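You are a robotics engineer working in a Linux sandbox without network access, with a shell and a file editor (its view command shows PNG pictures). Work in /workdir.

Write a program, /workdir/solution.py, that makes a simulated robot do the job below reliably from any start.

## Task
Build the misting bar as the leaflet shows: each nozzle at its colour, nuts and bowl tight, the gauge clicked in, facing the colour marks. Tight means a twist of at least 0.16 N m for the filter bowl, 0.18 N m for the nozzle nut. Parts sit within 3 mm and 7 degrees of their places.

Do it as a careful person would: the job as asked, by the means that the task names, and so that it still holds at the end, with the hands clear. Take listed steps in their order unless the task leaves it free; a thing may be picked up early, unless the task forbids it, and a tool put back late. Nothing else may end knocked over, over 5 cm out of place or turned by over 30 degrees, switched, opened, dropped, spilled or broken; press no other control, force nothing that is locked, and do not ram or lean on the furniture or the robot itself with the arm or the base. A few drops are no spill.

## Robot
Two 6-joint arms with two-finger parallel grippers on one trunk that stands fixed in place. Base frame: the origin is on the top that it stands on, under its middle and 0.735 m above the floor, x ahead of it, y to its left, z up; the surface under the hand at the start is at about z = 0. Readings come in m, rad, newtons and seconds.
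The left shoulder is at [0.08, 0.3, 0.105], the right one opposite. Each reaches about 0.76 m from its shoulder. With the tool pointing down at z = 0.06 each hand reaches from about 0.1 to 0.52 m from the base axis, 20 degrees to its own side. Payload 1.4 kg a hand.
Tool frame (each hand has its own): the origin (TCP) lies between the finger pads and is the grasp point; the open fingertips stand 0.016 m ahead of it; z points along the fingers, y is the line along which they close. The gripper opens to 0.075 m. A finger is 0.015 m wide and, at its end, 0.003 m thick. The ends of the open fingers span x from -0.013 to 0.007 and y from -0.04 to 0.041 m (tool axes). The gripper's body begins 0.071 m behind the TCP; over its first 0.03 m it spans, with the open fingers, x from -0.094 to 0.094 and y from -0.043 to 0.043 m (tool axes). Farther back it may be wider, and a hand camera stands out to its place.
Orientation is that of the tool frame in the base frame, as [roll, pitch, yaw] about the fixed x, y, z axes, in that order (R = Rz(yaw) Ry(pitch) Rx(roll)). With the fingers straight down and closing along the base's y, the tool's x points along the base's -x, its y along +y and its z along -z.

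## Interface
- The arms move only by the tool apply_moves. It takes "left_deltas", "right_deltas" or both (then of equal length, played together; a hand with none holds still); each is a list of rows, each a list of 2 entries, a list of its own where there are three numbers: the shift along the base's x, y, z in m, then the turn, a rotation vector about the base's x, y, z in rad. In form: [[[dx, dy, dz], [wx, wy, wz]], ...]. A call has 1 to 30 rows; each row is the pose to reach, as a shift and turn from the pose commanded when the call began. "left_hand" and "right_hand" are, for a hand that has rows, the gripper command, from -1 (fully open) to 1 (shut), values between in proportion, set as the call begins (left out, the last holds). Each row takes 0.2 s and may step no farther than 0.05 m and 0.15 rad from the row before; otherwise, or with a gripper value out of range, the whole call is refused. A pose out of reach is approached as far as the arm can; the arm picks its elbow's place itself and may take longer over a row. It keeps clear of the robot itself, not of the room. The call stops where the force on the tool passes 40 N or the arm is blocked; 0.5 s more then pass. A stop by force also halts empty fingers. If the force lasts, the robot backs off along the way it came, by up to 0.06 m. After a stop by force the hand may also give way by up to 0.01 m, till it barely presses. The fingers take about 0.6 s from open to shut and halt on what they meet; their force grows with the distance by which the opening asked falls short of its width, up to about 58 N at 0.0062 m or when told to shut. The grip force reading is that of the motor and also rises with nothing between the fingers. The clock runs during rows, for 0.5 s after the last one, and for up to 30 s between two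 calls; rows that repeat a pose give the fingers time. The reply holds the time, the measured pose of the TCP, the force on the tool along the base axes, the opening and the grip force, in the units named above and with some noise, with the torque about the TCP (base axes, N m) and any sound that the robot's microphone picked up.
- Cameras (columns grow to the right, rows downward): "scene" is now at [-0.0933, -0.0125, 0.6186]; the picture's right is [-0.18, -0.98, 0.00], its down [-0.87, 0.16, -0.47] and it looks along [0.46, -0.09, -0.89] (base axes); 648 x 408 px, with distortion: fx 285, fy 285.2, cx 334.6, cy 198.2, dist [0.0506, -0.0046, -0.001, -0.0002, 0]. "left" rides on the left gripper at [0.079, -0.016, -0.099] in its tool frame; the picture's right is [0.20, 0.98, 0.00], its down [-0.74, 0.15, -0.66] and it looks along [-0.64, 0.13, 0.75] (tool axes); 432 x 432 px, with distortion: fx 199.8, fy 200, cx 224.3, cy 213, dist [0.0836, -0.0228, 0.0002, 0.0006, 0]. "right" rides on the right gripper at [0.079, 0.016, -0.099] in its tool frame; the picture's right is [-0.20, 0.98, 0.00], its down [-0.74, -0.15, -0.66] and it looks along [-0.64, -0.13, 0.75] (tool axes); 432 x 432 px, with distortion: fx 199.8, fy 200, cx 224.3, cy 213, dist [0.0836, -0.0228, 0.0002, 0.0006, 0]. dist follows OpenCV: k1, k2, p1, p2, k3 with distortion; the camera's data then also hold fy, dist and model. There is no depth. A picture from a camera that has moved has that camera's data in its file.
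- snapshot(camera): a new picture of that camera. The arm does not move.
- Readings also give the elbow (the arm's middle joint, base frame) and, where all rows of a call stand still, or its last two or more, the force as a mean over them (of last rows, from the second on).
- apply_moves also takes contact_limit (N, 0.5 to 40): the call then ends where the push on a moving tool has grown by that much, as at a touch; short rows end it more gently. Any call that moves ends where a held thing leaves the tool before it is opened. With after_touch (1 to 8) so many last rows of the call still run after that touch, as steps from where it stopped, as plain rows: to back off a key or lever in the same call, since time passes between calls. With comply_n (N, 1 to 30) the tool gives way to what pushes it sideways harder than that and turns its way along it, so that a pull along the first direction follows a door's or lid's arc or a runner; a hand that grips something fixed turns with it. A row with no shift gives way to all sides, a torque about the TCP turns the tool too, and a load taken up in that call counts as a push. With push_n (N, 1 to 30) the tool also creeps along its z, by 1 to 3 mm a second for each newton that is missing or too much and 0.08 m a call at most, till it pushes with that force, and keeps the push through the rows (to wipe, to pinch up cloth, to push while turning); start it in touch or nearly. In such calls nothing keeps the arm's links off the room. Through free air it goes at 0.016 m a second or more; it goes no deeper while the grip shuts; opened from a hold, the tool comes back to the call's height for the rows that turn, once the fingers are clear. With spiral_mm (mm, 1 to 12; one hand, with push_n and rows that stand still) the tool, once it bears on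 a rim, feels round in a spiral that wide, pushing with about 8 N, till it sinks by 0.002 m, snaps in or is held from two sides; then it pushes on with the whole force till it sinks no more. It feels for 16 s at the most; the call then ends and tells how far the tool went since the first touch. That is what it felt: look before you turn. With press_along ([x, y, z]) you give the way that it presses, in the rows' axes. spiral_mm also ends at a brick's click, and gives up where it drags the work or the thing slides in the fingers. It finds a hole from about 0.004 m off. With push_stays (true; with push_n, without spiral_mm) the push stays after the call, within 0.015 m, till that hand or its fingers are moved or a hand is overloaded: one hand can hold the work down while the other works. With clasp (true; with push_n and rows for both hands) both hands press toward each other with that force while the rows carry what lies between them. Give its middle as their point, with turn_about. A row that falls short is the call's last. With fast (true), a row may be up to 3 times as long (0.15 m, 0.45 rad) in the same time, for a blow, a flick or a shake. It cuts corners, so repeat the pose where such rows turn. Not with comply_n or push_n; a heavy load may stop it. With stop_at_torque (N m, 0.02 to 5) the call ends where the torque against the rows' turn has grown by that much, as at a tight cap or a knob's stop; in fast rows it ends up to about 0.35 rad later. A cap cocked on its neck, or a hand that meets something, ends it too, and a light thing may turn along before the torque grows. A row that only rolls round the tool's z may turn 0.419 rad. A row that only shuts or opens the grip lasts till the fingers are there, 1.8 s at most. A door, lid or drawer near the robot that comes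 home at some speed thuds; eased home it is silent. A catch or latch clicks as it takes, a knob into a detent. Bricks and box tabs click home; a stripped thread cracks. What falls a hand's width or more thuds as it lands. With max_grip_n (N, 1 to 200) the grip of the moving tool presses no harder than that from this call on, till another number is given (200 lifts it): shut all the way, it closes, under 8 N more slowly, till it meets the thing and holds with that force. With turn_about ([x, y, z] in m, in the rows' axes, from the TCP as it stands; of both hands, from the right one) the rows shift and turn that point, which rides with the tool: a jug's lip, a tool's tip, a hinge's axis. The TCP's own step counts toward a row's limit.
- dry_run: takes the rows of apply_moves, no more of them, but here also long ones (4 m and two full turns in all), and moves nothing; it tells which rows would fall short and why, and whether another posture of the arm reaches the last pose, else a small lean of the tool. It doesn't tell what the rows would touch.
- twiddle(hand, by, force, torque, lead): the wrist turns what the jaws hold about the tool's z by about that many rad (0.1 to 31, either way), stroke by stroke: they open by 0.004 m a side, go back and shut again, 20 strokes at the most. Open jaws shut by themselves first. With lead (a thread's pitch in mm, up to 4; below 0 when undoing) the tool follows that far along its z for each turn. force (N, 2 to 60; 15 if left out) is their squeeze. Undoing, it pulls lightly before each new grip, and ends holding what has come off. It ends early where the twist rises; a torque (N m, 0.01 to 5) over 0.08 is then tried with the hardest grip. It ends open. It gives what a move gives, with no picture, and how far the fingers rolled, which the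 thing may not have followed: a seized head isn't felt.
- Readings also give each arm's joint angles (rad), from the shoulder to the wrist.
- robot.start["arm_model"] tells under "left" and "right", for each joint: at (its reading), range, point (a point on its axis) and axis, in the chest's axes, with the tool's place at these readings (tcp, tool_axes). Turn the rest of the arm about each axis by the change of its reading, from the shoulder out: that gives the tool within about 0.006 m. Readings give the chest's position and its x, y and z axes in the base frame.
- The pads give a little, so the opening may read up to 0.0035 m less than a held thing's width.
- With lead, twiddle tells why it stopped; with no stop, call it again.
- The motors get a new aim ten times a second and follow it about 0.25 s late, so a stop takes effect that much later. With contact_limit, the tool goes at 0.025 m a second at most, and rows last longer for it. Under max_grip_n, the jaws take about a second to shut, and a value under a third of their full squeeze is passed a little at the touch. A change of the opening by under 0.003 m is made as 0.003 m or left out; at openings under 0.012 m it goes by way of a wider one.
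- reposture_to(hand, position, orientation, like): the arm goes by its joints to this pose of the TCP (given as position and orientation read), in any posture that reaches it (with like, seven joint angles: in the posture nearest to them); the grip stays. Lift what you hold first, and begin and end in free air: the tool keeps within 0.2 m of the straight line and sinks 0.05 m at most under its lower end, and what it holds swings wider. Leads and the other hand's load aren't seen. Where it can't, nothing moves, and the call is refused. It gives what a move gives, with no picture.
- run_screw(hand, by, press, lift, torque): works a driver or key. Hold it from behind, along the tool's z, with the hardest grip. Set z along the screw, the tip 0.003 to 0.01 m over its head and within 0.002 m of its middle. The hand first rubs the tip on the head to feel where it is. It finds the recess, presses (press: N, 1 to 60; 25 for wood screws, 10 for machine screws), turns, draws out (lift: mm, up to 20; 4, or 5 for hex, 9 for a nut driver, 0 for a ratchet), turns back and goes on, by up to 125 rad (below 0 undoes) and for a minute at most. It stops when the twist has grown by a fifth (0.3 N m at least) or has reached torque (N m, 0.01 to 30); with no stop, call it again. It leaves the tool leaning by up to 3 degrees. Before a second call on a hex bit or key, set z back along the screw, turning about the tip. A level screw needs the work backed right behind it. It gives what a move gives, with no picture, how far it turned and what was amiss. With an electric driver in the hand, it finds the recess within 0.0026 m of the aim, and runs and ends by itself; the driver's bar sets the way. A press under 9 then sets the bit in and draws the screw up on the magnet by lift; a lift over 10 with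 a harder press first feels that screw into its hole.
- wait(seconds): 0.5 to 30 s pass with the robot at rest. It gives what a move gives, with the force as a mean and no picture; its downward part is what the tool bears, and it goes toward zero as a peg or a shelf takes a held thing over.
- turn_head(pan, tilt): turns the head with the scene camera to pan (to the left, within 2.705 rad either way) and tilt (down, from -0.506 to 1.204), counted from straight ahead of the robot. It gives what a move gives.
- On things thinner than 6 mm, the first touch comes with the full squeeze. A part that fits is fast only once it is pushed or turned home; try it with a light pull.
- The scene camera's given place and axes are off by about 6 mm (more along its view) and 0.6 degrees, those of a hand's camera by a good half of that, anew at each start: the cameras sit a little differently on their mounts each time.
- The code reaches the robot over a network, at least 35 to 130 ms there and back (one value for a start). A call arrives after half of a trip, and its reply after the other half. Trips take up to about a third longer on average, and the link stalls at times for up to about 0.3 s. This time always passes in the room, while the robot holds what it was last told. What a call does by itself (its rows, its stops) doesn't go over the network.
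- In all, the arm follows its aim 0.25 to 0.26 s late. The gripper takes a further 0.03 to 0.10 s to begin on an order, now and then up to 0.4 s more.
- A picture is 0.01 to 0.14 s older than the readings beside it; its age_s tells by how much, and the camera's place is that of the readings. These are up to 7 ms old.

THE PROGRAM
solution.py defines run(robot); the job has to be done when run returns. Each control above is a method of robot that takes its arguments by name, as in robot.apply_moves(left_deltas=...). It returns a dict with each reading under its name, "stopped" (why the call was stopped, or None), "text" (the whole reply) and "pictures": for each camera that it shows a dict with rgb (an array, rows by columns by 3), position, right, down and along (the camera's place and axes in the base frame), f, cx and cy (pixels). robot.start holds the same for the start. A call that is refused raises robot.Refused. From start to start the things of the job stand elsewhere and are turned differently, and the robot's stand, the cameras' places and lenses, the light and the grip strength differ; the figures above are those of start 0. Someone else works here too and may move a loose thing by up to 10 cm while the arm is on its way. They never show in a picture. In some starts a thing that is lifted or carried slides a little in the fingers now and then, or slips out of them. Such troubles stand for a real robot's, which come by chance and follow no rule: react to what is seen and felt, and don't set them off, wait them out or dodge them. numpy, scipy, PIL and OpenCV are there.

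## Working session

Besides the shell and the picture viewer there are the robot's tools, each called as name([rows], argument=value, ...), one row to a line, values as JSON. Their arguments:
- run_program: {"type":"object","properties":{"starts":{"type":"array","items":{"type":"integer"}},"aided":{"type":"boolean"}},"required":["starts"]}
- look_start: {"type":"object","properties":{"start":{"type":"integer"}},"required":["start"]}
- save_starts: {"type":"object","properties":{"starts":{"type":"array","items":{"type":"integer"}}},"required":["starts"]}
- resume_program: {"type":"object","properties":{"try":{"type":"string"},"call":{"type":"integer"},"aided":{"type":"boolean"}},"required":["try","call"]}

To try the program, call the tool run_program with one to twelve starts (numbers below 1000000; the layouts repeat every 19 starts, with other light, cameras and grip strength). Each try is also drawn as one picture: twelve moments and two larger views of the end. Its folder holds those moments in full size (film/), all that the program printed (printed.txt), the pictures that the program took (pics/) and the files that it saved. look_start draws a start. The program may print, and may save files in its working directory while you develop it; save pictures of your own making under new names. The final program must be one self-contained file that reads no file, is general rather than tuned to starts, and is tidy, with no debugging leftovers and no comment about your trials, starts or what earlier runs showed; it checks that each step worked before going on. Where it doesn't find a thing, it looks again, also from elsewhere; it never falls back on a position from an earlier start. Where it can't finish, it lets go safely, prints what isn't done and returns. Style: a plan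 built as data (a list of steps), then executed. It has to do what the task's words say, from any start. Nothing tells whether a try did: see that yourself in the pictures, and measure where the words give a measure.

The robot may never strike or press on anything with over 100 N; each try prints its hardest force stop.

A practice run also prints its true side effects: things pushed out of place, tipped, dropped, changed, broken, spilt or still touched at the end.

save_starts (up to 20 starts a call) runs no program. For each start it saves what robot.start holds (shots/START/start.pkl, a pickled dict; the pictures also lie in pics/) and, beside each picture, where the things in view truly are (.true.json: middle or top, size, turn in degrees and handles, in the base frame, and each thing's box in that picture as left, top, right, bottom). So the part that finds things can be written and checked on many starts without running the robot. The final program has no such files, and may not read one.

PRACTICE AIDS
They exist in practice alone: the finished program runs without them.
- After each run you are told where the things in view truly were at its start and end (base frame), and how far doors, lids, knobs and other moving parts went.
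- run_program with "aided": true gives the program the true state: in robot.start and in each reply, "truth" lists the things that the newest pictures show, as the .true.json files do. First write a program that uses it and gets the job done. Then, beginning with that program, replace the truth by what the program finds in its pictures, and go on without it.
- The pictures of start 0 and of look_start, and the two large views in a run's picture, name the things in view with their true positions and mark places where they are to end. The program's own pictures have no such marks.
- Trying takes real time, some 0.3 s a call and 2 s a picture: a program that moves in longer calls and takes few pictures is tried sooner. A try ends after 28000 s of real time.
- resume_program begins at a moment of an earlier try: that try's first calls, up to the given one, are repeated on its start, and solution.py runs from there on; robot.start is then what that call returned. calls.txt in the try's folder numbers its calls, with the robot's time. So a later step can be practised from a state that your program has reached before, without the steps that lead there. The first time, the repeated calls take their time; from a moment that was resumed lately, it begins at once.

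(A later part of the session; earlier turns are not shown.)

```bash
cd /workdir; cat src/m5_find.py src/m3_models.py
```

```text
from m4_rig import *  # dev
from devtrace import *  # dev

# ---------------------------------------------------------------- the lie of the land

class Terrain:
    """Height map of some bodies, for resting parts on them and for keeping the hands clear of them."""

    CELL, CORNER, SHAPE = 2 * MM, np.array([-0.25, -0.95]), (520, 950)
    MARGINS = np.array([0, 2, 4, 8, 12, 18, 24, 32]) * MM

    def __init__(self, bodies, walls=(), floor=0.0):
        self.walls = walls
        self.height = np.full(self.SHAPE, floor, np.float32)
        for body in bodies:
            cells, tops = self._patch(body)
            self.height[cells] = np.maximum(self.height[cells], tops)
        self.core = cv2.erode(self.height, np.ones((3, 3), np.uint8))
        self._grown = None

    def _cell(self, points):
        return np.clip(np.rint((points[..., :2] - self.CORNER) / self.CELL).astype(int), 0, np.array(self.SHAPE) - 1)

    def _patch(self, body):
        points = body.pose(body.model.points)
        known = body.footprint
        if known is None or known[0].shape != points.shape or abs(known[0] - points).max() > 0.5 * MM:
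            low, high = self._cell(points.min(0)), self._cell(points.max(0)) + 1
            grid = np.stack(np.meshgrid(*map(np.arange, low, high), indexing="ij"), -1)
            ground = np.c_[grid.reshape(-1, 2) * self.CELL + self.CORNER, np.zeros(grid.size // 2)]
            sky = points.mean(0) + 100 * Z
            rays = unit(ground - sky)
            depth = body.model.cast(body.pose.inv(sky), rays @ body.pose.R)[0]
            tops = np.maximum(sky[2] + np.minimum(depth, 200) * rays[:, 2], 0).reshape(grid.shape[:2])
            body.footprint = points, tuple(map(slice, low, high)), tops
        return body.footprint[1:]

    def under(self, points):
        cell = self._cell(points)
        return self.core[cell[..., 0], cell[..., 1]]

    def settled(self, model, pose):
        """The pose raised or lowered until the model touches the ground."""
        points = pose(model.points)
        return pose.shifted(Z * (self.under(points) - points[:, 2]).max())

    def clearance(self, points):
        """How far each point is from the nearest thing, up to the widest margin; negative inside it."""
        if self._grown is None:
            sizes = 2 * np.rint(self.MARGINS / self.CELL).astype(int) + 1
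            self._grown = np.stack([cv2.dilate(self.height, cv2.getStructuringElement(cv2.MORPH_ELLIPSE, (n, n)))
                                    for n in map(int, sizes)], -1)
        cell = self._cell(points)
        above = points[..., 2:].astype(np.float32) - self._grown[cell[..., 0], cell[..., 1]]
        return np.minimum(above, self.MARGINS.astype(np.float32)).max(-1)


# ---------------------------------------------------------------- finding parts by their colours and shapes

# Log brightness, log red/green and log blue/green of each material, then their spreads.
LOOKS = {
    "wood": (4.95, 0.175, -0.27, 0.27, 0.04, 0.05), "table": (4.95, -0.14, -0.07, 0.3, 0.05, 0.04),
    "stain": (4.8, -0.05, -0.16, 0.25, 0.07, 0.07), "rack": (4.55, 0.235, -0.28, 0.4, 0.05, 0.07),
    "hole": (3.8, 0.2, -0.22, 0.45, 0.09, 0.1), "plate": (4.75, 0, 0, 0.4, 0.05, 0.05),
    "pipe": (5.05, 0, 0, 0.3, 0.04, 0.04), "bore": (4.3, 0, 0, 0.45, 0.06, 0.06),
    "black": (3.9, 0.02, 0, 0.38, 0.07, 0.07), "pit": (3.4, 0.04, -0.03, 0.5, 0.13, 0.13),
    "red": (4.5, 0.88, -0.07, 0.3, 0.22, 0.1), "yellow": (4.75, 0.18, -1.1, 0.25, 0.07, 0.27),
    "green": (4.5, -0.62, -0.48, 0.3, 0.16, 0.13), "blue": (4.65, -0.45, 0.53, 0.3, 0.13, 0.12),
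    "orange": (4.75, 0.56, -0.57, 0.3, 0.1, 0.16), "seal": (4.35, 0.65, -0.18, 0.3, 0.17, 0.09),
    "white": (5.3, 0.025, -0.04, 0.24, 0.035, 0.045), "gauze": (4.5, 0.05, -0.06, 0.32, 0.05, 0.06),
    "mesh": (5.0, 0.015, -0.025, 0.33, 0.04, 0.055), "band": (5.0, 0.035, -0.075, 0.3, 0.04, 0.05),
    "glass": (4.95, -0.06, 0.02, 0.25, 0.045, 0.055), "brass": (4.25, 0.33, -0.95, 0.35, 0.1, 0.27),
}
STRAY = np.float32(1.0)


class Patch:
    """A sampled part of a picture, with the evidence that each material gives against what is known to be there."""

    def __init__(self, view, world, centre, half, stride):
        self.view, self.stride = view, stride
        steps = [c + stride * np.arange(-int(h / stride), int(h / stride) + 1) for c, h in zip(centre, half)]
        self.uv = np.stack(np.meshgrid(*steps), -1)
        self.shape = self.uv.shape[:2]
        self.rays = view.ray(self.uv.reshape(-1, 2))
        colour = np.log(sum(view.sample(self.uv + stride * np.array(e)) for e in
                            itertools.product((-0.25, 0.25), repeat=2)) / 4 + 12)
        self.features = np.stack([colour.mean(-1), colour[..., 0] - colour[..., 1], colour[..., 2] - colour[..., 1]], -1)
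        depth, _, _, material, _ = view.cast(world + view.robot, self.rays)
        self.depth, material = depth.reshape(self.shape), material.reshape(self.shape)
        blur = np.ones((2 * int(np.ceil(2.5 / stride)) + 1,) * 2, np.uint8)
        self._density = {}
        self.known = np.zeros(self.shape, np.float32)
        self.seen = view.inside(self.uv, 0)
        for m in np.unique(material):
            name, near = list(PALETTE)[m], cv2.dilate((material == m).astype(np.uint8), blur) > 0
            if name in ("unknown", "finger"):
                self.seen &= ~near
            else:
                for look in {"table": ("table", "stain"), "rack": ("rack", "wood")}.get(name, (name,)):
                    self.known = np.maximum(self.known, near * self.density(look))

    def density(self, name):
        if name not in self._density:
            mean, spread = np.float32(LOOKS[name][:3]), np.float32(LOOKS[name][3:])
            off = (((self.features - mean) / spread) ** 2).sum(-1)
            self._density[name] = (1 + off / 8) ** -5.5 / spread.prod()
        return self._density[name]

    def evidence(self, m):
        """From -1, where the picture shows what was known already, to 1, where it shows this material instead."""
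        ratio = (self.density(list(PALETTE)[m]) + STRAY) / (self.known + STRAY)
        return np.clip(np.log(ratio) / 2.5, -1, 1) * self.seen

    def paint(self, model, pose):
        """The model's material at each sample where it would show, else -1."""
        depth, piece, _ = model.cast(pose.inv(self.view.pose.p), self.rays @ pose.R)
        shows = depth.reshape(self.shape) < self.depth + 3 * MM
        return np.where(shows, model.material[piece].reshape(self.shape), -1)

    def match(self, model, pose):
        """Best summed evidence for the model near this pose, and the pose shifted there."""
        paint = self.paint(model, pose)
        rows, columns = np.nonzero(paint >= 0)
        if len(rows) < 4:
            return -np.inf, pose
        cut = paint[rows.min():rows.max() + 1, columns.min():columns.max() + 1]
        total = sum(cv2.matchTemplate(self.evidence(m), np.float32(cut == m), cv2.TM_CCORR) for m in np.unique(cut[cut >= 0]))
        row, column = np.unravel_index(total.argmax(), total.shape)
        middle = pose(model.centre)
        uv = self.view.pixel(middle) + self.stride * np.array([column - columns.min(), row - rows.min()])
        return total.max(), pose.shifted(self.view.at_height(uv, middle[2]) - middle)

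    def verdict(self, model, pose):
        """Summed evidence, the samples that show the model, and the share of its surroundings that look as expected."""
        paint = self.paint(model, pose)
        shows = (paint >= 0) & self.seen
        total = sum(self.evidence(m)[paint == m].sum() for m in np.unique(paint[shows]))
        grown = [cv2.dilate(np.uint8(paint >= 0), np.ones((n, n), np.uint8)) > 0 for n in (5, 11)]
        around = grown[1] & ~grown[0] & self.seen
        return total, shows.sum(), (self.known[around] > 3 * STRAY).mean() if around.any() else 1.0


@dataclass(eq=False)
class Part(Body):
    """A part of the kit. seat: its pose in the bar's frame once it is fitted. perch: a pose in which it is propped.
    fast: whether it is screwed tight or clicked in."""
    kind: Kind = None
    sure: float = 0.0
    seat: Pose = None
    perch: Pose = None
    fast: bool = False

    @property
    def middle(self):
        return self.pose(self.model.centre)

    @property
    def tip(self):
        return angle_between(self.pose.axis, Z)


def patch_around(view, world, middle, radius, samples=15):
    half = radius * view.focal[0] / max((middle - view.pose.p) @ view.pose.R[:, 2], 0.05)
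    return Patch(view, world, view.pixel(middle), (half, half), max(half / samples, 1.0))


def exposure(view, part, world):
    """Share of the part that the view shows unhidden."""
    points = part.pose(part.model.points[::5])
    ahead = (points - view.pose.p) @ view.pose.R[:, 2] > 0.04
    depth = view.cast([b for b in world if b is not part] + view.robot, unit(points - view.pose.p))[0]
    return (ahead & view.inside(view.pixel(points), 4) & (depth > norm(points - view.pose.p, axis=1) - 6 * MM)).mean()


def judge(part, views, world):
    """Evidence for the part in square millimetres, its mean per sample, and how ordinary its surroundings look."""
    others = [b for b in world if b is not part]
    area = total = count = 0
    ordinary = []
    for view in views:
        patch = patch_around(view, others, part.middle, 1.5 * part.model.girth)
        evidence, shown, around = patch.verdict(part.model, part.pose)
        area += evidence * (patch.stride * norm(part.middle - view.pose.p) / view.focal[0] / MM) ** 2
        total, count = total + evidence, count + shown
        ordinary.append(around)
    return area / len(views), total / max(count, 8), np.mean(ordinary)


def presence(part, fit, views, world):
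    """How well edges and colours together bear out a part where one is expected; about 0.4 divides yes from no."""
    return fit.quality + 0.5 * judge(part, views, world)[1]


class Finder:
    """Tells which loose part lies at a place and how, given the ground that it may rest on."""

    def __init__(self, ground, board):
        self.ground, self.board = ground, board

    def sockets(self, kind):
        """Where the foot of such a part is when it stands in one of its holes on the board."""
        return self.board.pose((np.reshape(kind.sockets, (-1, 4))[:, :3] - kind.stem[0] * Z) * MM)

    def rest_of(self, part):
        """The nearest pose in which the part could be at rest, and how firmly to believe in it."""
        pose = part.pose
        if part.perch:
            return part.perch, (0.002, 0.002, 0.002, 0.06, 0.06, 0.5)
        upright = pose.turned(turn_onto(pose.axis, Z), part.middle)
        for place, (*_, bore) in zip(self.sockets(part.kind), part.kind.sockets):
            loose = bore - part.kind.stem[1] > 3
            if part.tip < (24 if loose else 12) * DEG and min(norm((place - p)[:2]) for p in (upright.p, pose.p)) < 6 * MM:
                lean = 0.06 if part.kind.round or not loose else 0.2
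                return Pose(place, upright.R), (0.002, 0.002, 0.001, lean, lean, 0.5)
        if part.tip < 5 * DEG:
            return self.ground.settled(part.model, upright), (0.004, 0.004, 0.001, 0.03, 0.03, 0.5)
        lying = min((about(Y, tip * DEG)[2] for tip in part.kind.rests), key=lambda up: abs(up[2] - pose.axis[2])
                    - (not part.kind.round) * up @ pose.R[2])
        if part.kind.round:
            lying = np.r_[unit(pose.R[2, :2]) * abs(lying[0]), lying[2]]
        if angle_between(lying, pose.R[2]) < 12 * DEG:
            pose = pose.turned(turn_onto(pose.R @ lying, Z), part.middle)
            return self.ground.settled(part.model, pose), (0.004, 0.004, 0.0012, 0.05, 0.05, 0.3)
        return self.ground.settled(part.model, pose), (0.004, 0.004, 0.0015, 0.12, 0.12, 0.3)

    def refine(self, part, views, world, reaches=((6, 4), (3, 2), (2,))):
        for reach in reaches:
            anchor, sigmas = self.rest_of(part)
            fit = fit_body(part, views, world, stiffness(sigmas), reach, anchor)
        return fit

    def guesses(self, kind, patch, middle):
        """For each way of resting, the best matching poses of this kind around a point seen in the patch."""
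        view, centre = patch.view, kind.model.centre

        def match(R, socket):
            if socket is not None:
                return patch.match(kind.model, Pose(socket, R))
            place = middle
            for _ in range(2):
                pose = self.ground.settled(kind.model, Pose(place - R @ centre, R))
                place = view.at_height(view.pixel(middle), pose(centre)[2])
            return patch.match(kind.model, pose.shifted(place - pose(centre)))

        rests = [(about(Y, tip * DEG), None) for tip in kind.rests] + [(about(X, 68 * DEG), None)] * (not kind.round)
        for socket in self.sockets(kind):
            if norm(view.at_height(view.pixel(middle), socket[2] + centre[2]) - socket - centre) < 0.02:
                rests.append((np.eye(3), socket))
        for rest, socket in rests:
            if kind.round and abs(rest[2, 2]) > 0.99:
                yield match(rest, socket)
                continue
            step = 30 * DEG
            best = max((match(about(Z, yaw) @ rest, socket) for yaw in np.arange(12) * step), key=lambda m: m[0])
            for step in (step / 2, step / 4):
                best = max([best] + [match(about(Z, yaw) @ best[1].R, socket) for yaw in (-step, step)], key=lambda m: m[0])
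            yield best

    def follow_up(self, part, view, world, reach=0.012):
        """Finds a known part again near where it was. Returns how sure that is."""
        score, pose = patch_around(view, world, part.middle, part.model.girth + reach, 40).match(part.model, part.pose)
        if score > 3 and not part.perch:
            part.pose = pose
        self.appraise(part, [view], world)
        return part.sure

    def appraise(self, part, views, world):
        """Fits the part to the views that show it. Returns its worth, and sets how sure it is."""
        usable = [view for view in views if exposure(view, part, world) > 0.65]
        part.sure = 0.0
        if not usable:
            return 0.0
        fit = self.refine(part, usable, world)
        area, mean, ordinary = judge(part, usable, world)
        part.sure = min(fit.quality / (0.42 if len(usable) > 1 else 0.52), mean / 0.35, ordinary / 0.55)
        log("   app", part.kind.name, mm(part.middle), round(part.tip / DEG), len(usable), np.round([area, mean, ordinary, fit.quality], 2)) if S.verbose else 0  # dev
        return max(area, 0) * fit.quality

    def identify(self, kinds, middle, views, world, reach=0.008):
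        """The part of one of these kinds that best explains the views near a point, or None."""
        patch = patch_around(views[0], world, middle, 1.5 * max(k.model.girth for k in kinds) + reach, 24)
        guesses = sorted(((score, kind, pose) for kind in kinds for score, pose in self.guesses(kind, patch, middle)),
                         key=lambda g: -g[0])
        parts = [Part(kind.model, pose, kind=kind) for score, kind, pose in guesses[:6] if score > max(0.55 * guesses[0][0], 3)]
        worths = [self.appraise(part, views, world) * (part.sure > 0.7) for part in parts]
        return parts[np.argmax(worths)] if any(worths) else None

    def blobs(self, kinds, view, world):
        """Places where the view shows something new in the colours of these kinds, with the kinds that may be there."""
        size = np.array(view.image.shape[1::-1])
        patch = Patch(view, world, size / 2, size / 2 - 2, 2.0)
        place = view.pose.p + patch.rays.reshape(*patch.shape, 3) * patch.depth[..., None]
        within = (patch.depth < 0.8) & (place[..., 0] > -0.12) & (place[..., 0] < 0.7) & (abs(place[..., 1]) < 0.8)
        groups = {}
        for kind in kinds:
            groups.setdefault(kind.shade, []).append(kind)
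        found = []
        for shade, group in groups.items():
            new = np.uint8(within & (np.max([patch.evidence(MATERIAL[name]) for name in shade], 0) > 0.6))
            count, labels, stats, centres = cv2.connectedComponentsWithStats(
                cv2.morphologyEx(new, cv2.MORPH_OPEN, np.ones((2, 2), np.uint8)))
            for i in range(1, count):
                uv = patch.uv[0, 0] + patch.stride * (centres[i] - 0.5)
                depth = np.median(patch.depth[labels == i])
                area = stats[i, cv2.CC_STAT_AREA] * (patch.stride * depth / view.focal[0] / MM) ** 2
                if 50 < area < 9000:
                    found.append((area, view.pose.p + view.ray(uv) * (depth - 15 * MM), group))
        return [f[1:] for f in sorted(found, key=lambda f: -f[0])]
from m2_vision import *  # dev

# ---------------------------------------------------------------- the kit and the robot as solids (mm)

MARKS = ("red", "yellow", "green", "blue")
PORT_Y = (0, -56, -112, -168)
PORT_TOP, GAUGE_Y, GAUGE_TOP, FILTER_Y = 79, 60.1, 74.5, 128.1
NOZZLE_RACK = [(-130.3, -387 + 50 * i, 21.6, 6.7) for i in range(4)]  # x, y, z and width of each hole's mouth
STRAINER_RACK = [(-130.3, 213.3 + 50 * i, 29.7, 12.3) for i in range(4)]
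GAUGE_BLOCK = [(89.3, 258, 26.2, 9.3)]
TABLE_X, TABLE_Y = (-445, 355), (-655, 525)


def bar_model(marks=MARKS):
    """The bar. Its origin is on the table under the nozzle port next to the gauge; the marks lie toward -x."""
    pieces = box((-50.6, 39.2), (-201.7, 178), (9, 19.4), "plate")
    pieces += lathe([(-201.3, -184, 29.5, 29.5, "pipe"), (-184, 158.1, 25.1, 25.1, "pipe"),
                     (158.1, 164.2, 23.8, 23.8, "orange"), (164.2, 186, 17.5, 13.3, "orange")], (0, 0, 43), Y)
    for y, colour in zip(PORT_Y, marks):
        pieces += box((-47.3, -23.4), (y - 21, y + 21), (19.4, 19.5), colour)
        pieces += lathe([(29.2, 60.8, 30.3, 30, "pipe"), (60.8, PORT_TOP, 18.9, 18.9, "pipe"),
                         (PORT_TOP, PORT_TOP + 0.05, 12.1, 12.1, "bore")], (0, y, 0))
    pieces += lathe([(45, 59.3, 21.9, 21.9, "pipe"), (59.3, GAUGE_TOP, 17.7, 17.7, "blue"),
                     (GAUGE_TOP, GAUGE_TOP + 0.05, 8.4, 8.4, "pit")], (0, GAUGE_Y, 0))
    pieces += lathe([(21.3, 65.7, 44.1, 49, "black"), (65.7, 67, 44.7, 46.2, "seal"),
                     (67, PORT_TOP, 34.6, 34.6, "black"), (PORT_TOP, PORT_TOP + 0.05, 24.5, 24.5, "pit")],
                    (0, FILTER_Y, 0))
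    for y in (88, -28, -140):
        pieces += box((-16.5, 16.5), (y - 4.4, y + 4.4), (19.4, 48), "black")
    return Model(pieces)


def board_model():
    """The work board with its racks and the gauge's block, in the frame of a bar that lies in its middle."""
    pieces = box((-185.3, 142.6), (-441.2, 417.2), (0, 9), "wood")
    for holes in (NOZZLE_RACK, STRAINER_RACK, GAUGE_BLOCK):
        (x, first, top, _), last = holes[0], holes[-1][1]
        pieces += box((x - 12, x + 12), (first - 16, last + 16), (9, top), "rack")
        for _, y, _, bore in holes:
            pieces += lathe([(top, top + 0.05, bore, bore, "hole")], (x, y, 0))
    return Model(pieces)


def surroundings_model():
    """The leaflet on its stand and the end of the table where other things are kept, in the board's frame."""
    outline = ((160, 0), (160, 14), (250, 272), (362, 272), (362, 0))
    return Model(hull([(x, y, z) for y in (-227, 203) for x, z in outline], "unknown")
                 + box((-200, 130), (TABLE_Y[0], -480), (0, 60), "unknown"))


def backdrop_model():
    """The walls at two edges of the table and the floor beyond the other two, in the board's frame."""
    (near, far), (right, left), wide = TABLE_X, TABLE_Y, (-2000, 2000)
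    return Model(box((far, 2000), wide, (-9, 900), "unknown") + box(wide, (left, 2000), (-9, 900), "unknown")
                 + box((-2000, near), wide, (-9, 1), "unknown") + box(wide, (-2000, right), (-9, 1), "unknown"))


def stand_model():
    """The robot's column and the feet of its arms."""
    pieces = lathe([(0, 30, 125, 125, "unknown"), (30, 500, 70, 70, "unknown")], (-15, 0, 0))
    for y in (-300, 300):
        pieces += box((18, 102), (y - 106, y + 106), (0, 12), "unknown")
        pieces += lathe([(0, 75, 84, 84, "unknown")], (60, y, 0))
    return Model(pieces)


FINGER_SECTIONS = [[(x, y, 16) for x in (-4.4, 6.4) for y in (0, 2.6)],
                   [(x, y, -10.7) for x in (-31, 6.7) for y in (0.3, 7.2)],
                   [(x, y, -36) for x in (-56, 6.8) for y in (3, 17.5)],
                   [(x, y, -68) for x in (-88, 10) for y in (3, 32)]]


def hand_model(width):
    """The gripper at this opening. Only the ends of the fingers are true enough to be fitted to pictures."""
    pieces = box((-96, 6), (-62, 62), (-150, -64), "unknown")
    for side in (-1, 1):
        for near, far, material in zip(FINGER_SECTIONS, FINGER_SECTIONS[1:], ("finger", "finger", "unknown")):
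            pieces += hull([(x, side * (width / MM / 2 + y), z) for x, y, z in near + far], material)
    return Model(pieces)


def limb_model(hand, q, with_hand):
    """An arm as rough rods."""
    tool, links = chain(hand, q)
    ends = links + [tool([-0.044, 0, -0.09])]
    rods = [(a, b, 105) for a, b in zip(ends, ends[1:])][:4 if with_hand else 2]
    if with_hand:
        rods += [(tool([-0.04, 0, -0.11]), tool([-0.03, 0, -0.03]), 170),
                 (tool([-0.02, 0, -0.04]), tool([-0.005, 0, 0.0]), 120),
                 (tool([0, 0, -0.12]), tool([0.085, 0, -0.1]), 65)]
    return Model([piece for a, b, d in rods
                  for piece in lathe([(-25, norm(b - a) / MM + 25, d, d, "unknown")], a / MM, unit(b - a))])


@dataclass(eq=False)
class Kind:
    """A kind of part. Its frame stands on the middle of its foot, with z up as it goes on the bar.

    shade: the materials by which it is spotted. rests: the ways it can lie, as tips about y in degrees.
    holds: (width, level, how far the fingertips may pass that level), for fingers that close along its y.
    parkings: (tip, by how much it may lean when let go) for putting it down. squeeze: the grip force for it.
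    sockets: the holes on the board that it can stand in. stem: length and width of what goes into them.
    turning: width, level of the fingertips, and the grip forces for running it down its thread and for tightening."""
    name: str
    model: Model
    shade: tuple
    rests: tuple
    holds: tuple
    parkings: tuple
    squeeze: float
    sockets: tuple = ()
    stem: tuple = (0, 0)
    turning: tuple = None
    round: bool = True


def nozzle_kind(colour):
    shape = [(0, 3.7, 4.8, 4.8), (3.7, 6.7, 17.8, 17.8), (6.7, 25.2, 11.7, 11.7), (25.2, 30.8, 11.7, 7)]
    return Kind(colour + " nozzle", Model(lathe([row + (colour,) for row in shape])), (colour,), (0, 30, 99),
                ((11.7, 18, (7, 4)), (11.7, 21.5, (5,))), ((99, 20),), 20, tuple(NOZZLE_RACK + STRAINER_RACK), (3.7, 4.8))


PALE, DARK = ("white", "mesh"), ("black",)
NOZZLES = {colour: nozzle_kind(colour) for colour in MARKS}
STRAINER = Kind("strainer", Model(lathe([(0, 3, 5.5, 10.3, "gauze"), (3, 16.2, 10.3, 10.3, "gauze"),
                                         (16.2, 20.9, 18, 18, "white"), (20.9, 20.95, 6.6, 6.6, "bore")])),
                PALE, (0, 39, 76, 180), ((17.8, 18.6, (5.5, 3.5, 1.8)),), ((76, 20),), 15,
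                tuple(STRAINER_RACK), (16.2, 10.3))
NUT = Kind("nut", Model(lathe([(0.45, 0.5, 20, 20, "pit"), (0.5, 17.2, 29, 29, "black"),
                               (17.2, 20.3, 29, 26.6, "black"), (20.3, 20.35, 12.8, 12.8, "pit")])),
           DARK, (0, 28, 90, 180), ((28.5, 11, (7, 4)),), ((0, 25), (90, 10)), 20, turning=(28.5, 5, 28, 40))
SCREEN = Kind("screen", Model(lathe([(0, 0.5, 22.4, 22.4, "mesh"), (0.5, 5, 22.9, 22.9, "band"),
                                     (5, 24.2, 22.4, 22.4, "mesh"), (24.2, 28.8, 22.9, 22.9, "band"),
                                     (28.8, 48, 22.4, 22.4, "mesh"), (48, 52.5, 22.9, 22.9, "band"),
                                     (52.5, 53, 22.4, 22.4, "mesh")])),
              PALE, (0, 90), ((22.6, 42, (12, 6)),), ((0, 10), (90, 20)), 15)
BOWL = Kind("bowl", Model(lathe([(-0.05, 0, 36.8, 36.8, "pit"), (0, 16, 48.5, 48.5, "black"),
                                 (16, 57, 42.5, 42.5, "glass")])),
            DARK, (0, 93, 180), ((48.5, 9, (6,)), (42, 34, (12,))), ((0, 20), (93, 20)), 20, turning=(42, 32, 22, 30))
GAUGE = Kind("gauge", Model(lathe([(0, 12, 7.7, 7.7, "brass"), (12, 24, 13.6, 13.6, "brass")])
                            + lathe([(-10.35, -10.3, 38, 38, "white"), (-10.3, 10.3, 42, 42, "black")], (0, 0, 44), X)),
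             DARK, (0, -90, 90), ((42, 44, (10, 6)),), ((-90, 20),), 30, tuple(GAUGE_BLOCK + STRAINER_RACK), (12, 7.7),
             round=False)
```

```bash
cd /workdir; cat src/m1_geometry.py src/m4_rig.py src/devtrace.py; cat dev/ed.py dev/ck.py dev/b1.py dev/rc.py; cat dev/mock3.py | head -60
```

```text
import functools
import itertools
from dataclasses import dataclass

import cv2
import numpy as np
from scipy.sparse.csgraph import dijkstra
from scipy.spatial import ConvexHull
from scipy.spatial.transform import Rotation

# ---------------------------------------------------------------- geometry

X, Y, Z = np.eye(3)
MM = 1e-3
DEG = np.pi / 180
norm = np.linalg.norm


def unit(v):
    return v / np.maximum(norm(v, axis=-1, keepdims=True), 1e-12)


def rot(w):
    """Rotation matrix of a rotation vector (or of each in a stack)."""
    return Rotation.from_rotvec(w).as_matrix()


def rotvec(R):
    return Rotation.from_matrix(R).as_rotvec()


def about(axis, angle):
    return rot(np.multiply.outer(angle, axis))


def angle_between(a, b):
    return np.arctan2(norm(np.cross(a, b), axis=-1), (a * b).sum(-1))


def turn_onto(a, b):
    """The least rotation that takes direction a to direction b."""
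    axis = np.cross(a, b)
    return about(unit(axis) if norm(axis) > 1e-9 else frame_on(a)[:, 0], angle_between(a, b))


def frame_on(axis):
    u = unit(np.cross(axis, X if abs(axis[0]) < 0.9 else Y))
    return np.array([u, np.cross(axis, u), axis]).T


class Pose:
    """A rigid placement, or a stack of them."""

    def __init__(self, p=(0, 0, 0), R=None):
        self.p = np.array(p, float)
        self.R = np.eye(3) if R is None else R

    def __matmul__(self, other):
        return Pose(self.p + (self.R @ other.p[..., None])[..., 0], self.R @ other.R)

    def __call__(self, points):
        points = np.asarray(points)
        origin = self.p if points.ndim == 1 else self.p[..., None, :]
        return origin + points @ np.swapaxes(self.R, -1, -2)

    def __getitem__(self, i):
        return Pose(self.p[i], self.R[i])

    @property
    def inv(self):
        Rt = np.swapaxes(self.R, -1, -2)
        return Pose(-(Rt @ self.p[..., None])[..., 0], Rt)

    @property
    def axis(self):
        return self.R[..., 2]

    def shifted(self, d):
        p = self.p + d
        return Pose(p, np.broadcast_to(self.R, p.shape + (3,)).copy())

    def nudged(self, x):
        return Pose(self.p + x[:3], rot(x[3:]) @ self.R)

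    def turned(self, R, centre):
        return Pose(centre + R @ (self.p - centre), R @ self.R)

    def minus(self, other):
        return np.concatenate([self.p - other.p, rotvec(self.R @ np.swapaxes(other.R, -1, -2))], -1)


# ---------------------------------------------------------------- arm kinematics

SIDE = {"left": 1, "right": -1}
LIMITS = np.array([[-2.5, 2.5], [-1.536, 2.059], [0.45, 3.054], [-1.536, 1.536], [0.3, 2.84], [-2.059, 2.059]])
UPPER_ARM, FOREARM, WRIST = 0.264, np.array([0.245, 0, 0.06]), 0.074
FLANGE = np.array([[0, 0, 1.0], [0, 1, 0], [-1, 0, 0]])
TCP = np.array([0.044, 0, 0.1663])
DOWN = np.diag([-1.0, 1, -1])
SHOULDER = np.eye(6)[1]
HOMES = np.array([[swing, 0, 0.6, 1.0, np.pi / 2, 0] for swing in (0.1, -0.25, -0.6, 0.4)])


def shoulder(hand):
    return np.array([0.06, 0.3 * SIDE[hand], 0.105])


def chain(hand, q):
    """Tool pose at joint angles q, with the places of shoulder, elbow, forearm end and wrist."""
    s, q = SIDE[hand], np.moveaxis(q, -1, 0)
    R = about(Z, -s * q[0])
    links = [shoulder(hand) + R @ (0.02 * X)]
    for angle, link in ((q[1], UPPER_ARM * Z), (q[2] - np.pi / 2, FOREARM), (q[3], WRIST * X)):
        R = R @ about(Y, angle)
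        links.append(links[-1] + R @ link)
    R = R @ about(Z, s * (q[4] - np.pi / 2)) @ about(X, -s * q[5]) @ FLANGE
    return Pose(links[-1] + R @ TCP, R), links


def forward(hand, q):
    return chain(hand, q)[0]


def inverse(hand, pose):
    """Joint angles of a tool pose; NaN where the arm is too short."""
    s = SIDE[hand]
    w = pose.p - pose.R @ TCP - shoulder(hand)
    swing = np.arctan2(w[..., 1], w[..., 0])
    M = about(Z, -swing) @ pose.R @ FLANGE.T
    pitch = np.arctan2(-M[..., 2, 0], M[..., 0, 0])
    yaw = np.arcsin(np.clip(M[..., 1, 0], -1, 1))
    roll = np.arctan2(-M[..., 1, 2], M[..., 1, 1])
    u = np.hypot(w[..., 0], w[..., 1]) - 0.02 - WRIST * np.cos(pitch)
    v = w[..., 2] + WRIST * np.sin(pitch)
    fore = norm(FOREARM)
    with np.errstate(invalid="ignore"):
        bend = np.arccos((u * u + v * v - UPPER_ARM**2 - fore**2) / (2 * UPPER_ARM * fore))
    q2 = np.arctan2(u, v) - np.arctan2(fore * np.sin(bend), UPPER_ARM + fore * np.cos(bend))
    q3 = bend + np.arctan2(FOREARM[2], FOREARM[0])
    q4 = (pitch - q2 - q3 + 1.5 * np.pi) % (2 * np.pi) - np.pi
    return np.stack([-s * swing, q2, q3, q4, np.pi / 2 + s * yaw, -s * roll], -1)


def joint_room(q):
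    """How far the joints stay from their nearest limit; negative when out of reach."""
    return np.nan_to_num(np.minimum(q - LIMITS[:, 0], LIMITS[:, 1] - q).min(-1), nan=-1.0)
from m3_models import *  # dev

# ---------------------------------------------------------------- calibration of an arm

def gravity_load(hand, q):
    """Rough torque of the arm's own weight on each joint."""
    tool, links = chain(hand, q)
    outward = unit(links[0] - shoulder(hand))
    reach = np.stack([(p * outward).sum(-1) for p in links + [links[3] + 0.06 * tool.axis]], -1)
    load = np.zeros(q.shape)
    for j in range(3):
        load[..., j + 1] = (reach[..., j + 1:] - reach[..., j:j + 1]) @ np.array([12.0, 7.1, 6.2, 5.9])[j:]
    return load


class Rig:
    """What lies between an arm's joint readings and the truth, learnt from its own pictures."""

    ZERO, BASE, MOUNT, FINGERS, FLEX = slice(0, 6), slice(6, 9), slice(9, 15), slice(15, 18), slice(18, 24)
    USUAL = np.r_[np.zeros(18), np.array([0, 0.06, 0.16, 0.26, 0, 0]) * DEG]
    SIGMA = np.r_[0.02, 0.02, 0.02, 0.05, 0.05, 0.05, [0.015] * 3, [0.0035] * 3, [0.005] * 3, [0.001] * 3,
                  np.array([1e-3, 0.03, 0.1, 0.12, 1e-3, 1e-3]) * DEG]
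    BLUR = np.diag(np.r_[[0.3 * MM] * 3, [0.08 * DEG] * 3] ** 2)

    def __init__(self, hand, mount):
        self.hand, self.mount = hand, mount
        self.x = self.USUAL.copy()

    def _flange(self, q, x):
        return forward(self.hand, q + x[self.ZERO] + x[self.FLEX] * gravity_load(self.hand, q)).shifted(x[self.BASE])

    def camera(self, q, x=None):
        x = self.x if x is None else x
        return self._flange(q, x) @ self.mount.nudged(x[self.MOUNT])

    def tool(self, q):
        return self._flange(q, self.x) @ Pose(self.x[self.FINGERS])

    def joints(self, pose):
        """The joint readings at which the tool truly has this pose."""
        x = self.x
        q = inverse(self.hand, (pose @ Pose(-x[self.FINGERS])).shifted(-x[self.BASE])) - x[self.ZERO]
        return q - x[self.FLEX] * gravity_load(self.hand, np.nan_to_num(q))

    def slopes(self, q, point):
        """How a point in the tool's frame moves with each joint."""
        places = self.tool(q + 1e-5 * np.vstack([np.zeros(6), np.eye(6)]))(point)
        return (places[1:] - places[0]).T / 1e-5

    def swung(self, q, point, height):
        """The joint angles after the shoulder alone has taken a point of the tool to this height."""
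        for _ in range(3):
            q = q + SHOULDER * (height - self.tool(q)(point)[2]) / self.slopes(q, point)[2, 1]
        return q

    def solve(self, sightings, fingers):
        """sightings: (joints, camera pose, information); fingers: (tool origin in the camera's axes, information).
        Returns by how many standard deviations each sighting is missed."""
        def root(information, blur):
            return np.linalg.cholesky(np.linalg.inv(np.linalg.inv(information + 1e2 * np.eye(len(blur))) + blur)).T

        q = np.array([s[0] for s in sightings])
        roots = [root(s[2], self.BLUR) for s in sightings] + [root(f[1], np.eye(3) * MM**2) for f in fingers]
        seen = Pose([s[1].p for s in sightings], np.array([s[1].R for s in sightings]))

        def misses(x):
            tool = self.mount.nudged(x[self.MOUNT]).inv(x[self.FINGERS])
            return [r @ d for r, d in zip(roots, [*self.camera(q, x).minus(seen), *(tool - f[0] for f in fingers)])]

        for step in range(6):
            now = misses(self.x)
            weight = np.concatenate([np.full(len(m), 1 / (1 + m @ m / 16) if step else 1.0) for m in now])
            miss = np.concatenate(now)
            J = np.stack([np.concatenate(misses(self.x + 1e-6 * e)) - miss for e in np.eye(len(self.x))], 1) / 1e-6
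            information = J.T @ (J * weight[:, None]) + np.diag(self.SIGMA**-2)
            self.x = self.x - np.linalg.solve(information, J.T @ (weight * miss) + (self.x - self.USUAL) / self.SIGMA**2)
        return np.array([norm(m) for m in misses(self.x)[:len(sightings)]])
# development only: logging, overlays, truth comparison
import pickle,time,os,sys,copy
from m2_vision import *
np.set_printoptions(precision=3,suppress=True,linewidth=220)
class S: tiles=[]; views=[]; truth={}; clock=0; f=None; t0=time.time(); page=0; offset=np.zeros(3); calls=0; on=False; verbose=False
def log(*a):
    if not S.on: return
    if S.f is None: S.f=open('log.txt','w')
    print(f'[{S.calls} {S.clock:.0f}s c{time.process_time():.0f}]',*a,file=S.f,flush=True)
def mm(x): return (np.asarray(x)*1e3).round(1)
def draw(v,items,crop,size):
    im=np.clip(v.image,0,255).astype(np.uint8); x,y,r=[int(round(a)) for a in crop]; x=min(max(x,0),im.shape[1]-1); y=min(max(y,0),im.shape[0]-1)
    im=cv2.copyMakeBorder(im,r,r,r,r,0)[y:y+2*r,x:x+2*r]; o=np.array([x-r,y-r]); scale=size/(2*r); im=cv2.resize(im,(size,size),interpolation=cv2.INTER_CUBIC)
    for uv,c in items:
        for u in uv: cv2.circle(im,tuple(int(x) for x in np.round(np.clip(((u-o+.5)*scale-.5),-9e3,9e3)*8)),5,c,-1,cv2.LINE_AA,3)
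    return im
def shot(v,bodies,label,centre=None,radius=.04,size=256):
    if not S.on: return
    crop=(216,216,216) if centre is None else (*v.pixel(centre),min(radius*v.focal[0]/max((centre-v.pose.p)@v.pose.axis,.05),216))
    im=draw(v,[(v.pixel(b.pose(v.outline(b,list(bodies),3.).points)),c) for b,c in zip(bodies,[(255,0,255)]+[(0,255,255)]*20)],crop,size)[::-1,::-1].copy()
    for col,w in (((0,0,0),3),((255,255,0),1)): cv2.putText(im,f'{S.calls} {label}',(3,13),0,.42,col,w,cv2.LINE_AA)
    os.makedirs('tiles',exist_ok=True); cv2.imwrite(f'tiles/{S.page:04d}_{S.calls:04d}_{label.split()[0]}.jpg',im[:,:,::-1],[1,92]); S.page+=1
def keep(v):
    if not S.on: return
    os.makedirs('views',exist_ok=True); w=copy.copy(v); w.arm=None; w.hand=v.arm.hand; w.width=v.arm.width; w.image=None; w.raw=S.raw; w.gains=(v.image.sum((0,1))/S.raw.sum((0,1),dtype=np.float64)); w.truth=dict(S.seen); w.x=v.arm.rig.x.copy(); w.mount=v.arm.rig.mount
    w.state=[(p.kind.name,p.pose,p.seat) for p in S.bench.parts]; w.bar=S.bench.bar.pose; w.board=S.bench.board.pose; w.held=(v.arm.part.kind.name,v.arm.in_hand) if v.arm.part else None; w.offset=S.offset
    pickle.dump(w,open(f'views/{S.calls:04d}.pkl','wb'))
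NAME={'thimble strainer':'strainer','nozzle nut':'nut','filter screen':'screen','filter bowl':'bowl','pressure gauge':'gauge'}
RED=[(376,-8),(376,-58),(326,-58),(326,42),(376,42),(376,-58),(326,242),(376,-108),(376,-8),(376,-108),(376,-108),(376,-108),(376,-8),(376,192),(376,-8),(376,42),(376,-58),(376,-108),(376,-108)]
def to_true(): return Pose(np.r_[RED[int(os.getcwd().split('start')[-1].split('_')[0])%19],0]*1e-3)@S.bench.board.pose.inv
def compare(tag,part,pose=None):
    if not S.on: return
    pose=to_true()@(pose or part.pose); m=pose(part.model.centre); T=[t for t in list(S.seen.values())+list(S.truth.values()) if NAME.get(t['name'],t['name'].replace('mist ',''))==part.kind.name]
    t=min(T,key=lambda t:norm(np.array(t['centre'])-m)+(0 if t in S.seen.values() else .03)) if T else None
    log(tag,part.kind.name,mm(m),'tip %.0f'%(angle_between(pose.axis,Z)/DEG),*(('| err',mm(m-t['centre']),'tilt',t['tilt'],'yaw',t['yaw'],'true',mm(t['centre'])) if t else ()))
class Spy:
    def __init__(s,robot):
        S.robot=s; s.robot=robot; s.start=robot.start; s.Refused=robot.Refused; S.on=True; S.seen={}; s.take(robot.start)
    def take(s,r):
        S.clock=r.get('clock',S.clock)
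        if r.get('pictures'):
            S.raw=list(r['pictures'].values())[0]['rgb']; T=r.get('truth') or []
            S.seen={i:t for i,t in enumerate(T)}
            for t in T: S.truth[t['name'],round(t['centre'][0],2),round(t['centre'][1],2)]=t
    def __getattr__(s,n):
        def f(**k):
            r=getattr(s.robot,n)(**k); S.calls+=1; s.take(r); S.last=r
            extra=[l for l in r.get('text','').split('\n') if l and l.split(':')[0] not in s.start and not l.startswith(('left_','right_','stop')) and 'joints allow' not in l]
            if r.get('stopped') or (extra and n!='snapshot'): log('  <'+n+'>',(r.get('stopped') or '').split('; the comm')[0],' / '.join(extra)[:300])
            return r
        return f
S.rec=[]
def record(arm):
    if S.on: S.rec.append((S.calls,arm.hand,arm.aim.copy(),arm.q.copy(),arm.force,arm.moment,arm.width))
def _ids():
    import m8_bench as B
    D={'kind '+k.name:k for k in B.KIT}; D.update({'model '+k.name:k.model for k in B.KIT}); D['robot']=S.robot; return D
def checkpoint(job,name):
    if not S.on: return
    log("=====",name)
    if not job.plan: return
    ids={id(v):k for k,v in _ids().items()}; b=job.bench; keep=b._terrain,b.finder; b._terrain=None,None; b.finder=None
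    class P(pickle.Pickler):
        def persistent_id(s,o): return ids.get(id(o))
    os.makedirs('ckpt',exist_ok=True); P(open(f'ckpt/{S.calls:04d}.pkl','wb')).dump((job,S.truth,S.calls)); b._terrain,b.finder=keep
    pickle.dump(S.rec,open('rec.pkl','wb'))
def restore(path):
    ids=_ids()
    class U(pickle.Unpickler):
        def persistent_load(s,k): return ids[k]
    job,S.truth,S.calls=U(open(path,'rb')).load(); S.bench=job.bench; job.bench.move_bar(job.bench.bar.pose); return job
def sub(f,a,b,n=1):
    import glob
    f=glob.glob(f'/workdir/src/{f}*.py')[0]; s=open(f).read(); assert a in s,(f,a); open(f,'w').write(s.replace(a,b,n))
# load a checkpoint offline
import os; os.environ['OMP_NUM_THREADS']='1'
import sys,glob,time,types; sys.path.insert(0,'/workdir/src')
from mb_job import *
def load(run,call=None):
    F=sorted(glob.glob(f'/workdir/runs/{run}/ckpt/*.pkl')); f=F[-1] if call is None else [x for x in F if int(x[-8:-4])<=call][-1]
    S.robot=None; return restore(f)
import pickle,numpy as np,sys,glob
sys.path.insert(0,'/workdir/src')
from m7_plan import *
np.set_printoptions(precision=1,suppress=True,linewidth=200)
rows=[]
for f in sorted(glob.glob('/workdir/runs/016_*/rec.pkl')):
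    R=pickle.load(open(f,'rb'))
    for hand in ('left','right'):
        r=[x for x in R if x[1]==hand]
        A=np.array([x[2] for x in r]); Q=np.array([x[3] for x in r]); free=forward(hand,Q).p[:,2]>0.05
        dq=np.diff(Q,axis=0); e=(A-Q)[1:]; e0=A[1:]-Q[:-1]; ok=free[1:]&free[:-1]
        out=[]
        for j in range(6):
            up=ok&(dq[:,j]>0.05); dn=ok&(dq[:,j]<-0.05); still=ok&(abs(e0[:,j])<0.003)&(abs(dq).max(1)<0.08)
            out.append((np.median(e[up,j]),np.median(e[dn,j]),dq[still,j].mean() if still.any() else 0,dq[still,j].std() if still.any() else 0))
        o=np.array(out)*1e3
        if len(r)>150: print(f.split('/')[-2][4:],hand[0],'fric',(o[:,0]-o[:,1])/2,'bias',(o[:,0]+o[:,1])/2,'creep',o[:,2],o[:,3])
        rows.append(np.c_[gravity_load(hand,Q[1:]),dq,e,e0,ok])
D=np.vstack(rows); D=D[D[:,-1]>0]
for j in (1,2,3):
    L=D[:,j]; dq=D[:,6+j]; e=D[:,12+j]
    for lo,hi in zip(np.percentile(L,[0,20,40,60,80]),np.percentile(L,[20,40,60,80,100])):
        k=(L>=lo)&(L<=hi); u=e[k&(dq>0.03)]*1e3; d=e[k&(dq<-0.03)]*1e3; s=k&(abs(D[:,18+j])<0.003)&(abs(D[:,6:12]).max(1)<0.08)
        print('J%d load %.1f..%.1f'%(j+1,lo,hi),'up %.1f dn %.1f'%(np.median(u),np.median(d)),'creep %.2f sd %.2f'%(dq[s].mean()*1e3,dq[s].std()*1e3))
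import pickle,numpy as np,sys
sys.path.insert(0,'/workdir/src')
from m7_plan import *
np.set_printoptions(precision=0,suppress=True,linewidth=200)
run,lo,hi=sys.argv[1],int(sys.argv[2]),int(sys.argv[3]); P={}
for c,h,aim,q,F,M,w in pickle.load(open(f'/workdir/runs/{run}/rec.pkl','rb')):
    if lo<=c<=hi: print(c,h[0],'dq',(q-P.get(h,q))*1e3,'aim-q',(aim-q)*1e3,F,forward(h,q).p*1e3)
    P[h]=q
# kinematic crash test with true layout and vision stubbed
import sys; sys.path.insert(0,'/workdir/dev'); from p1 import *
exec(open('/workdir/dev/mock.py').read().split('n=int(sys.argv')[0].replace('from kin import *','from kin import pose,Rot,ik,rv,lg,margin'))
import mb_job as J, ma_hands as H, m8_bench as B
n=int(sys.argv[1]); d=f'/tmp/mock_start{n}'; os.makedirs(d,exist_ok=True); os.chdir(d)
json.dump({'only':{str(n):list(map(int,sys.argv[2].split(',')))}} if len(sys.argv)>2 else {},open('/tmp/cfg.json','w'))
b0,_=make(n,0)
J.Job.spot_bar=lambda s:(b0.bar,MARKS)
of=H.fit_body
def fb(body,*a,**k): p=body.pose; f=of(body,*a,**k); body.pose=p; f.quality=.9; return f
H.fit_body=B.fit_body=fb; import m5_find; m5_find.fit_body=fb
B.judge=lambda *a:(1,1,1)
def disc(s,*a):
    if s.floor: s.parts=b0.parts
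    return []
B.Bench.discover=disc
def fu(s,part,*a): part.sure=2; return 2
B.Finder.follow_up=fu; B.Bench.calibrate=lambda s,arm,*a,**k:arm.sightings.update({len(arm.sightings):0})
og=Arm.grip; op=H.Handler.pick
def pick(s,arm,part,tool,width,*a,**k): arm.want=width; return op(s,arm,part,tool,width,*a,**k)
H.Handler.pick=pick; Arm.grip=lambda s,w,*a,**k:og(s,max(w,getattr(s,'want',0)),*a,**k)
Arm.LAG=Arm.LAG*1e-3; Arm.PLAY=Arm.PLAY*0
src=open('/workdir/solution.py').read().replace('/workdir/dev/cfg.json','/tmp/cfg.json'); g={}; exec(src,g); g['run'](Mock(n)); print('mock ok')
```

```bash
cd /workdir; ls runs | tail -30; cp -r src old/src_ctx8a
```

```text
013_start3
013_start4
013_start7
013_start9
014_start13
014_start6
015_start10
015_start12
015_start14
015_start16
015_start18
015_start20
015_start21
015_start22
015_start34
015_start36
015_start5
015_start8
016_start10
016_start12
016_start14
016_start16
016_start18
016_start20
016_start21
016_start22
016_start34
016_start36
016_start5
016_start8
```

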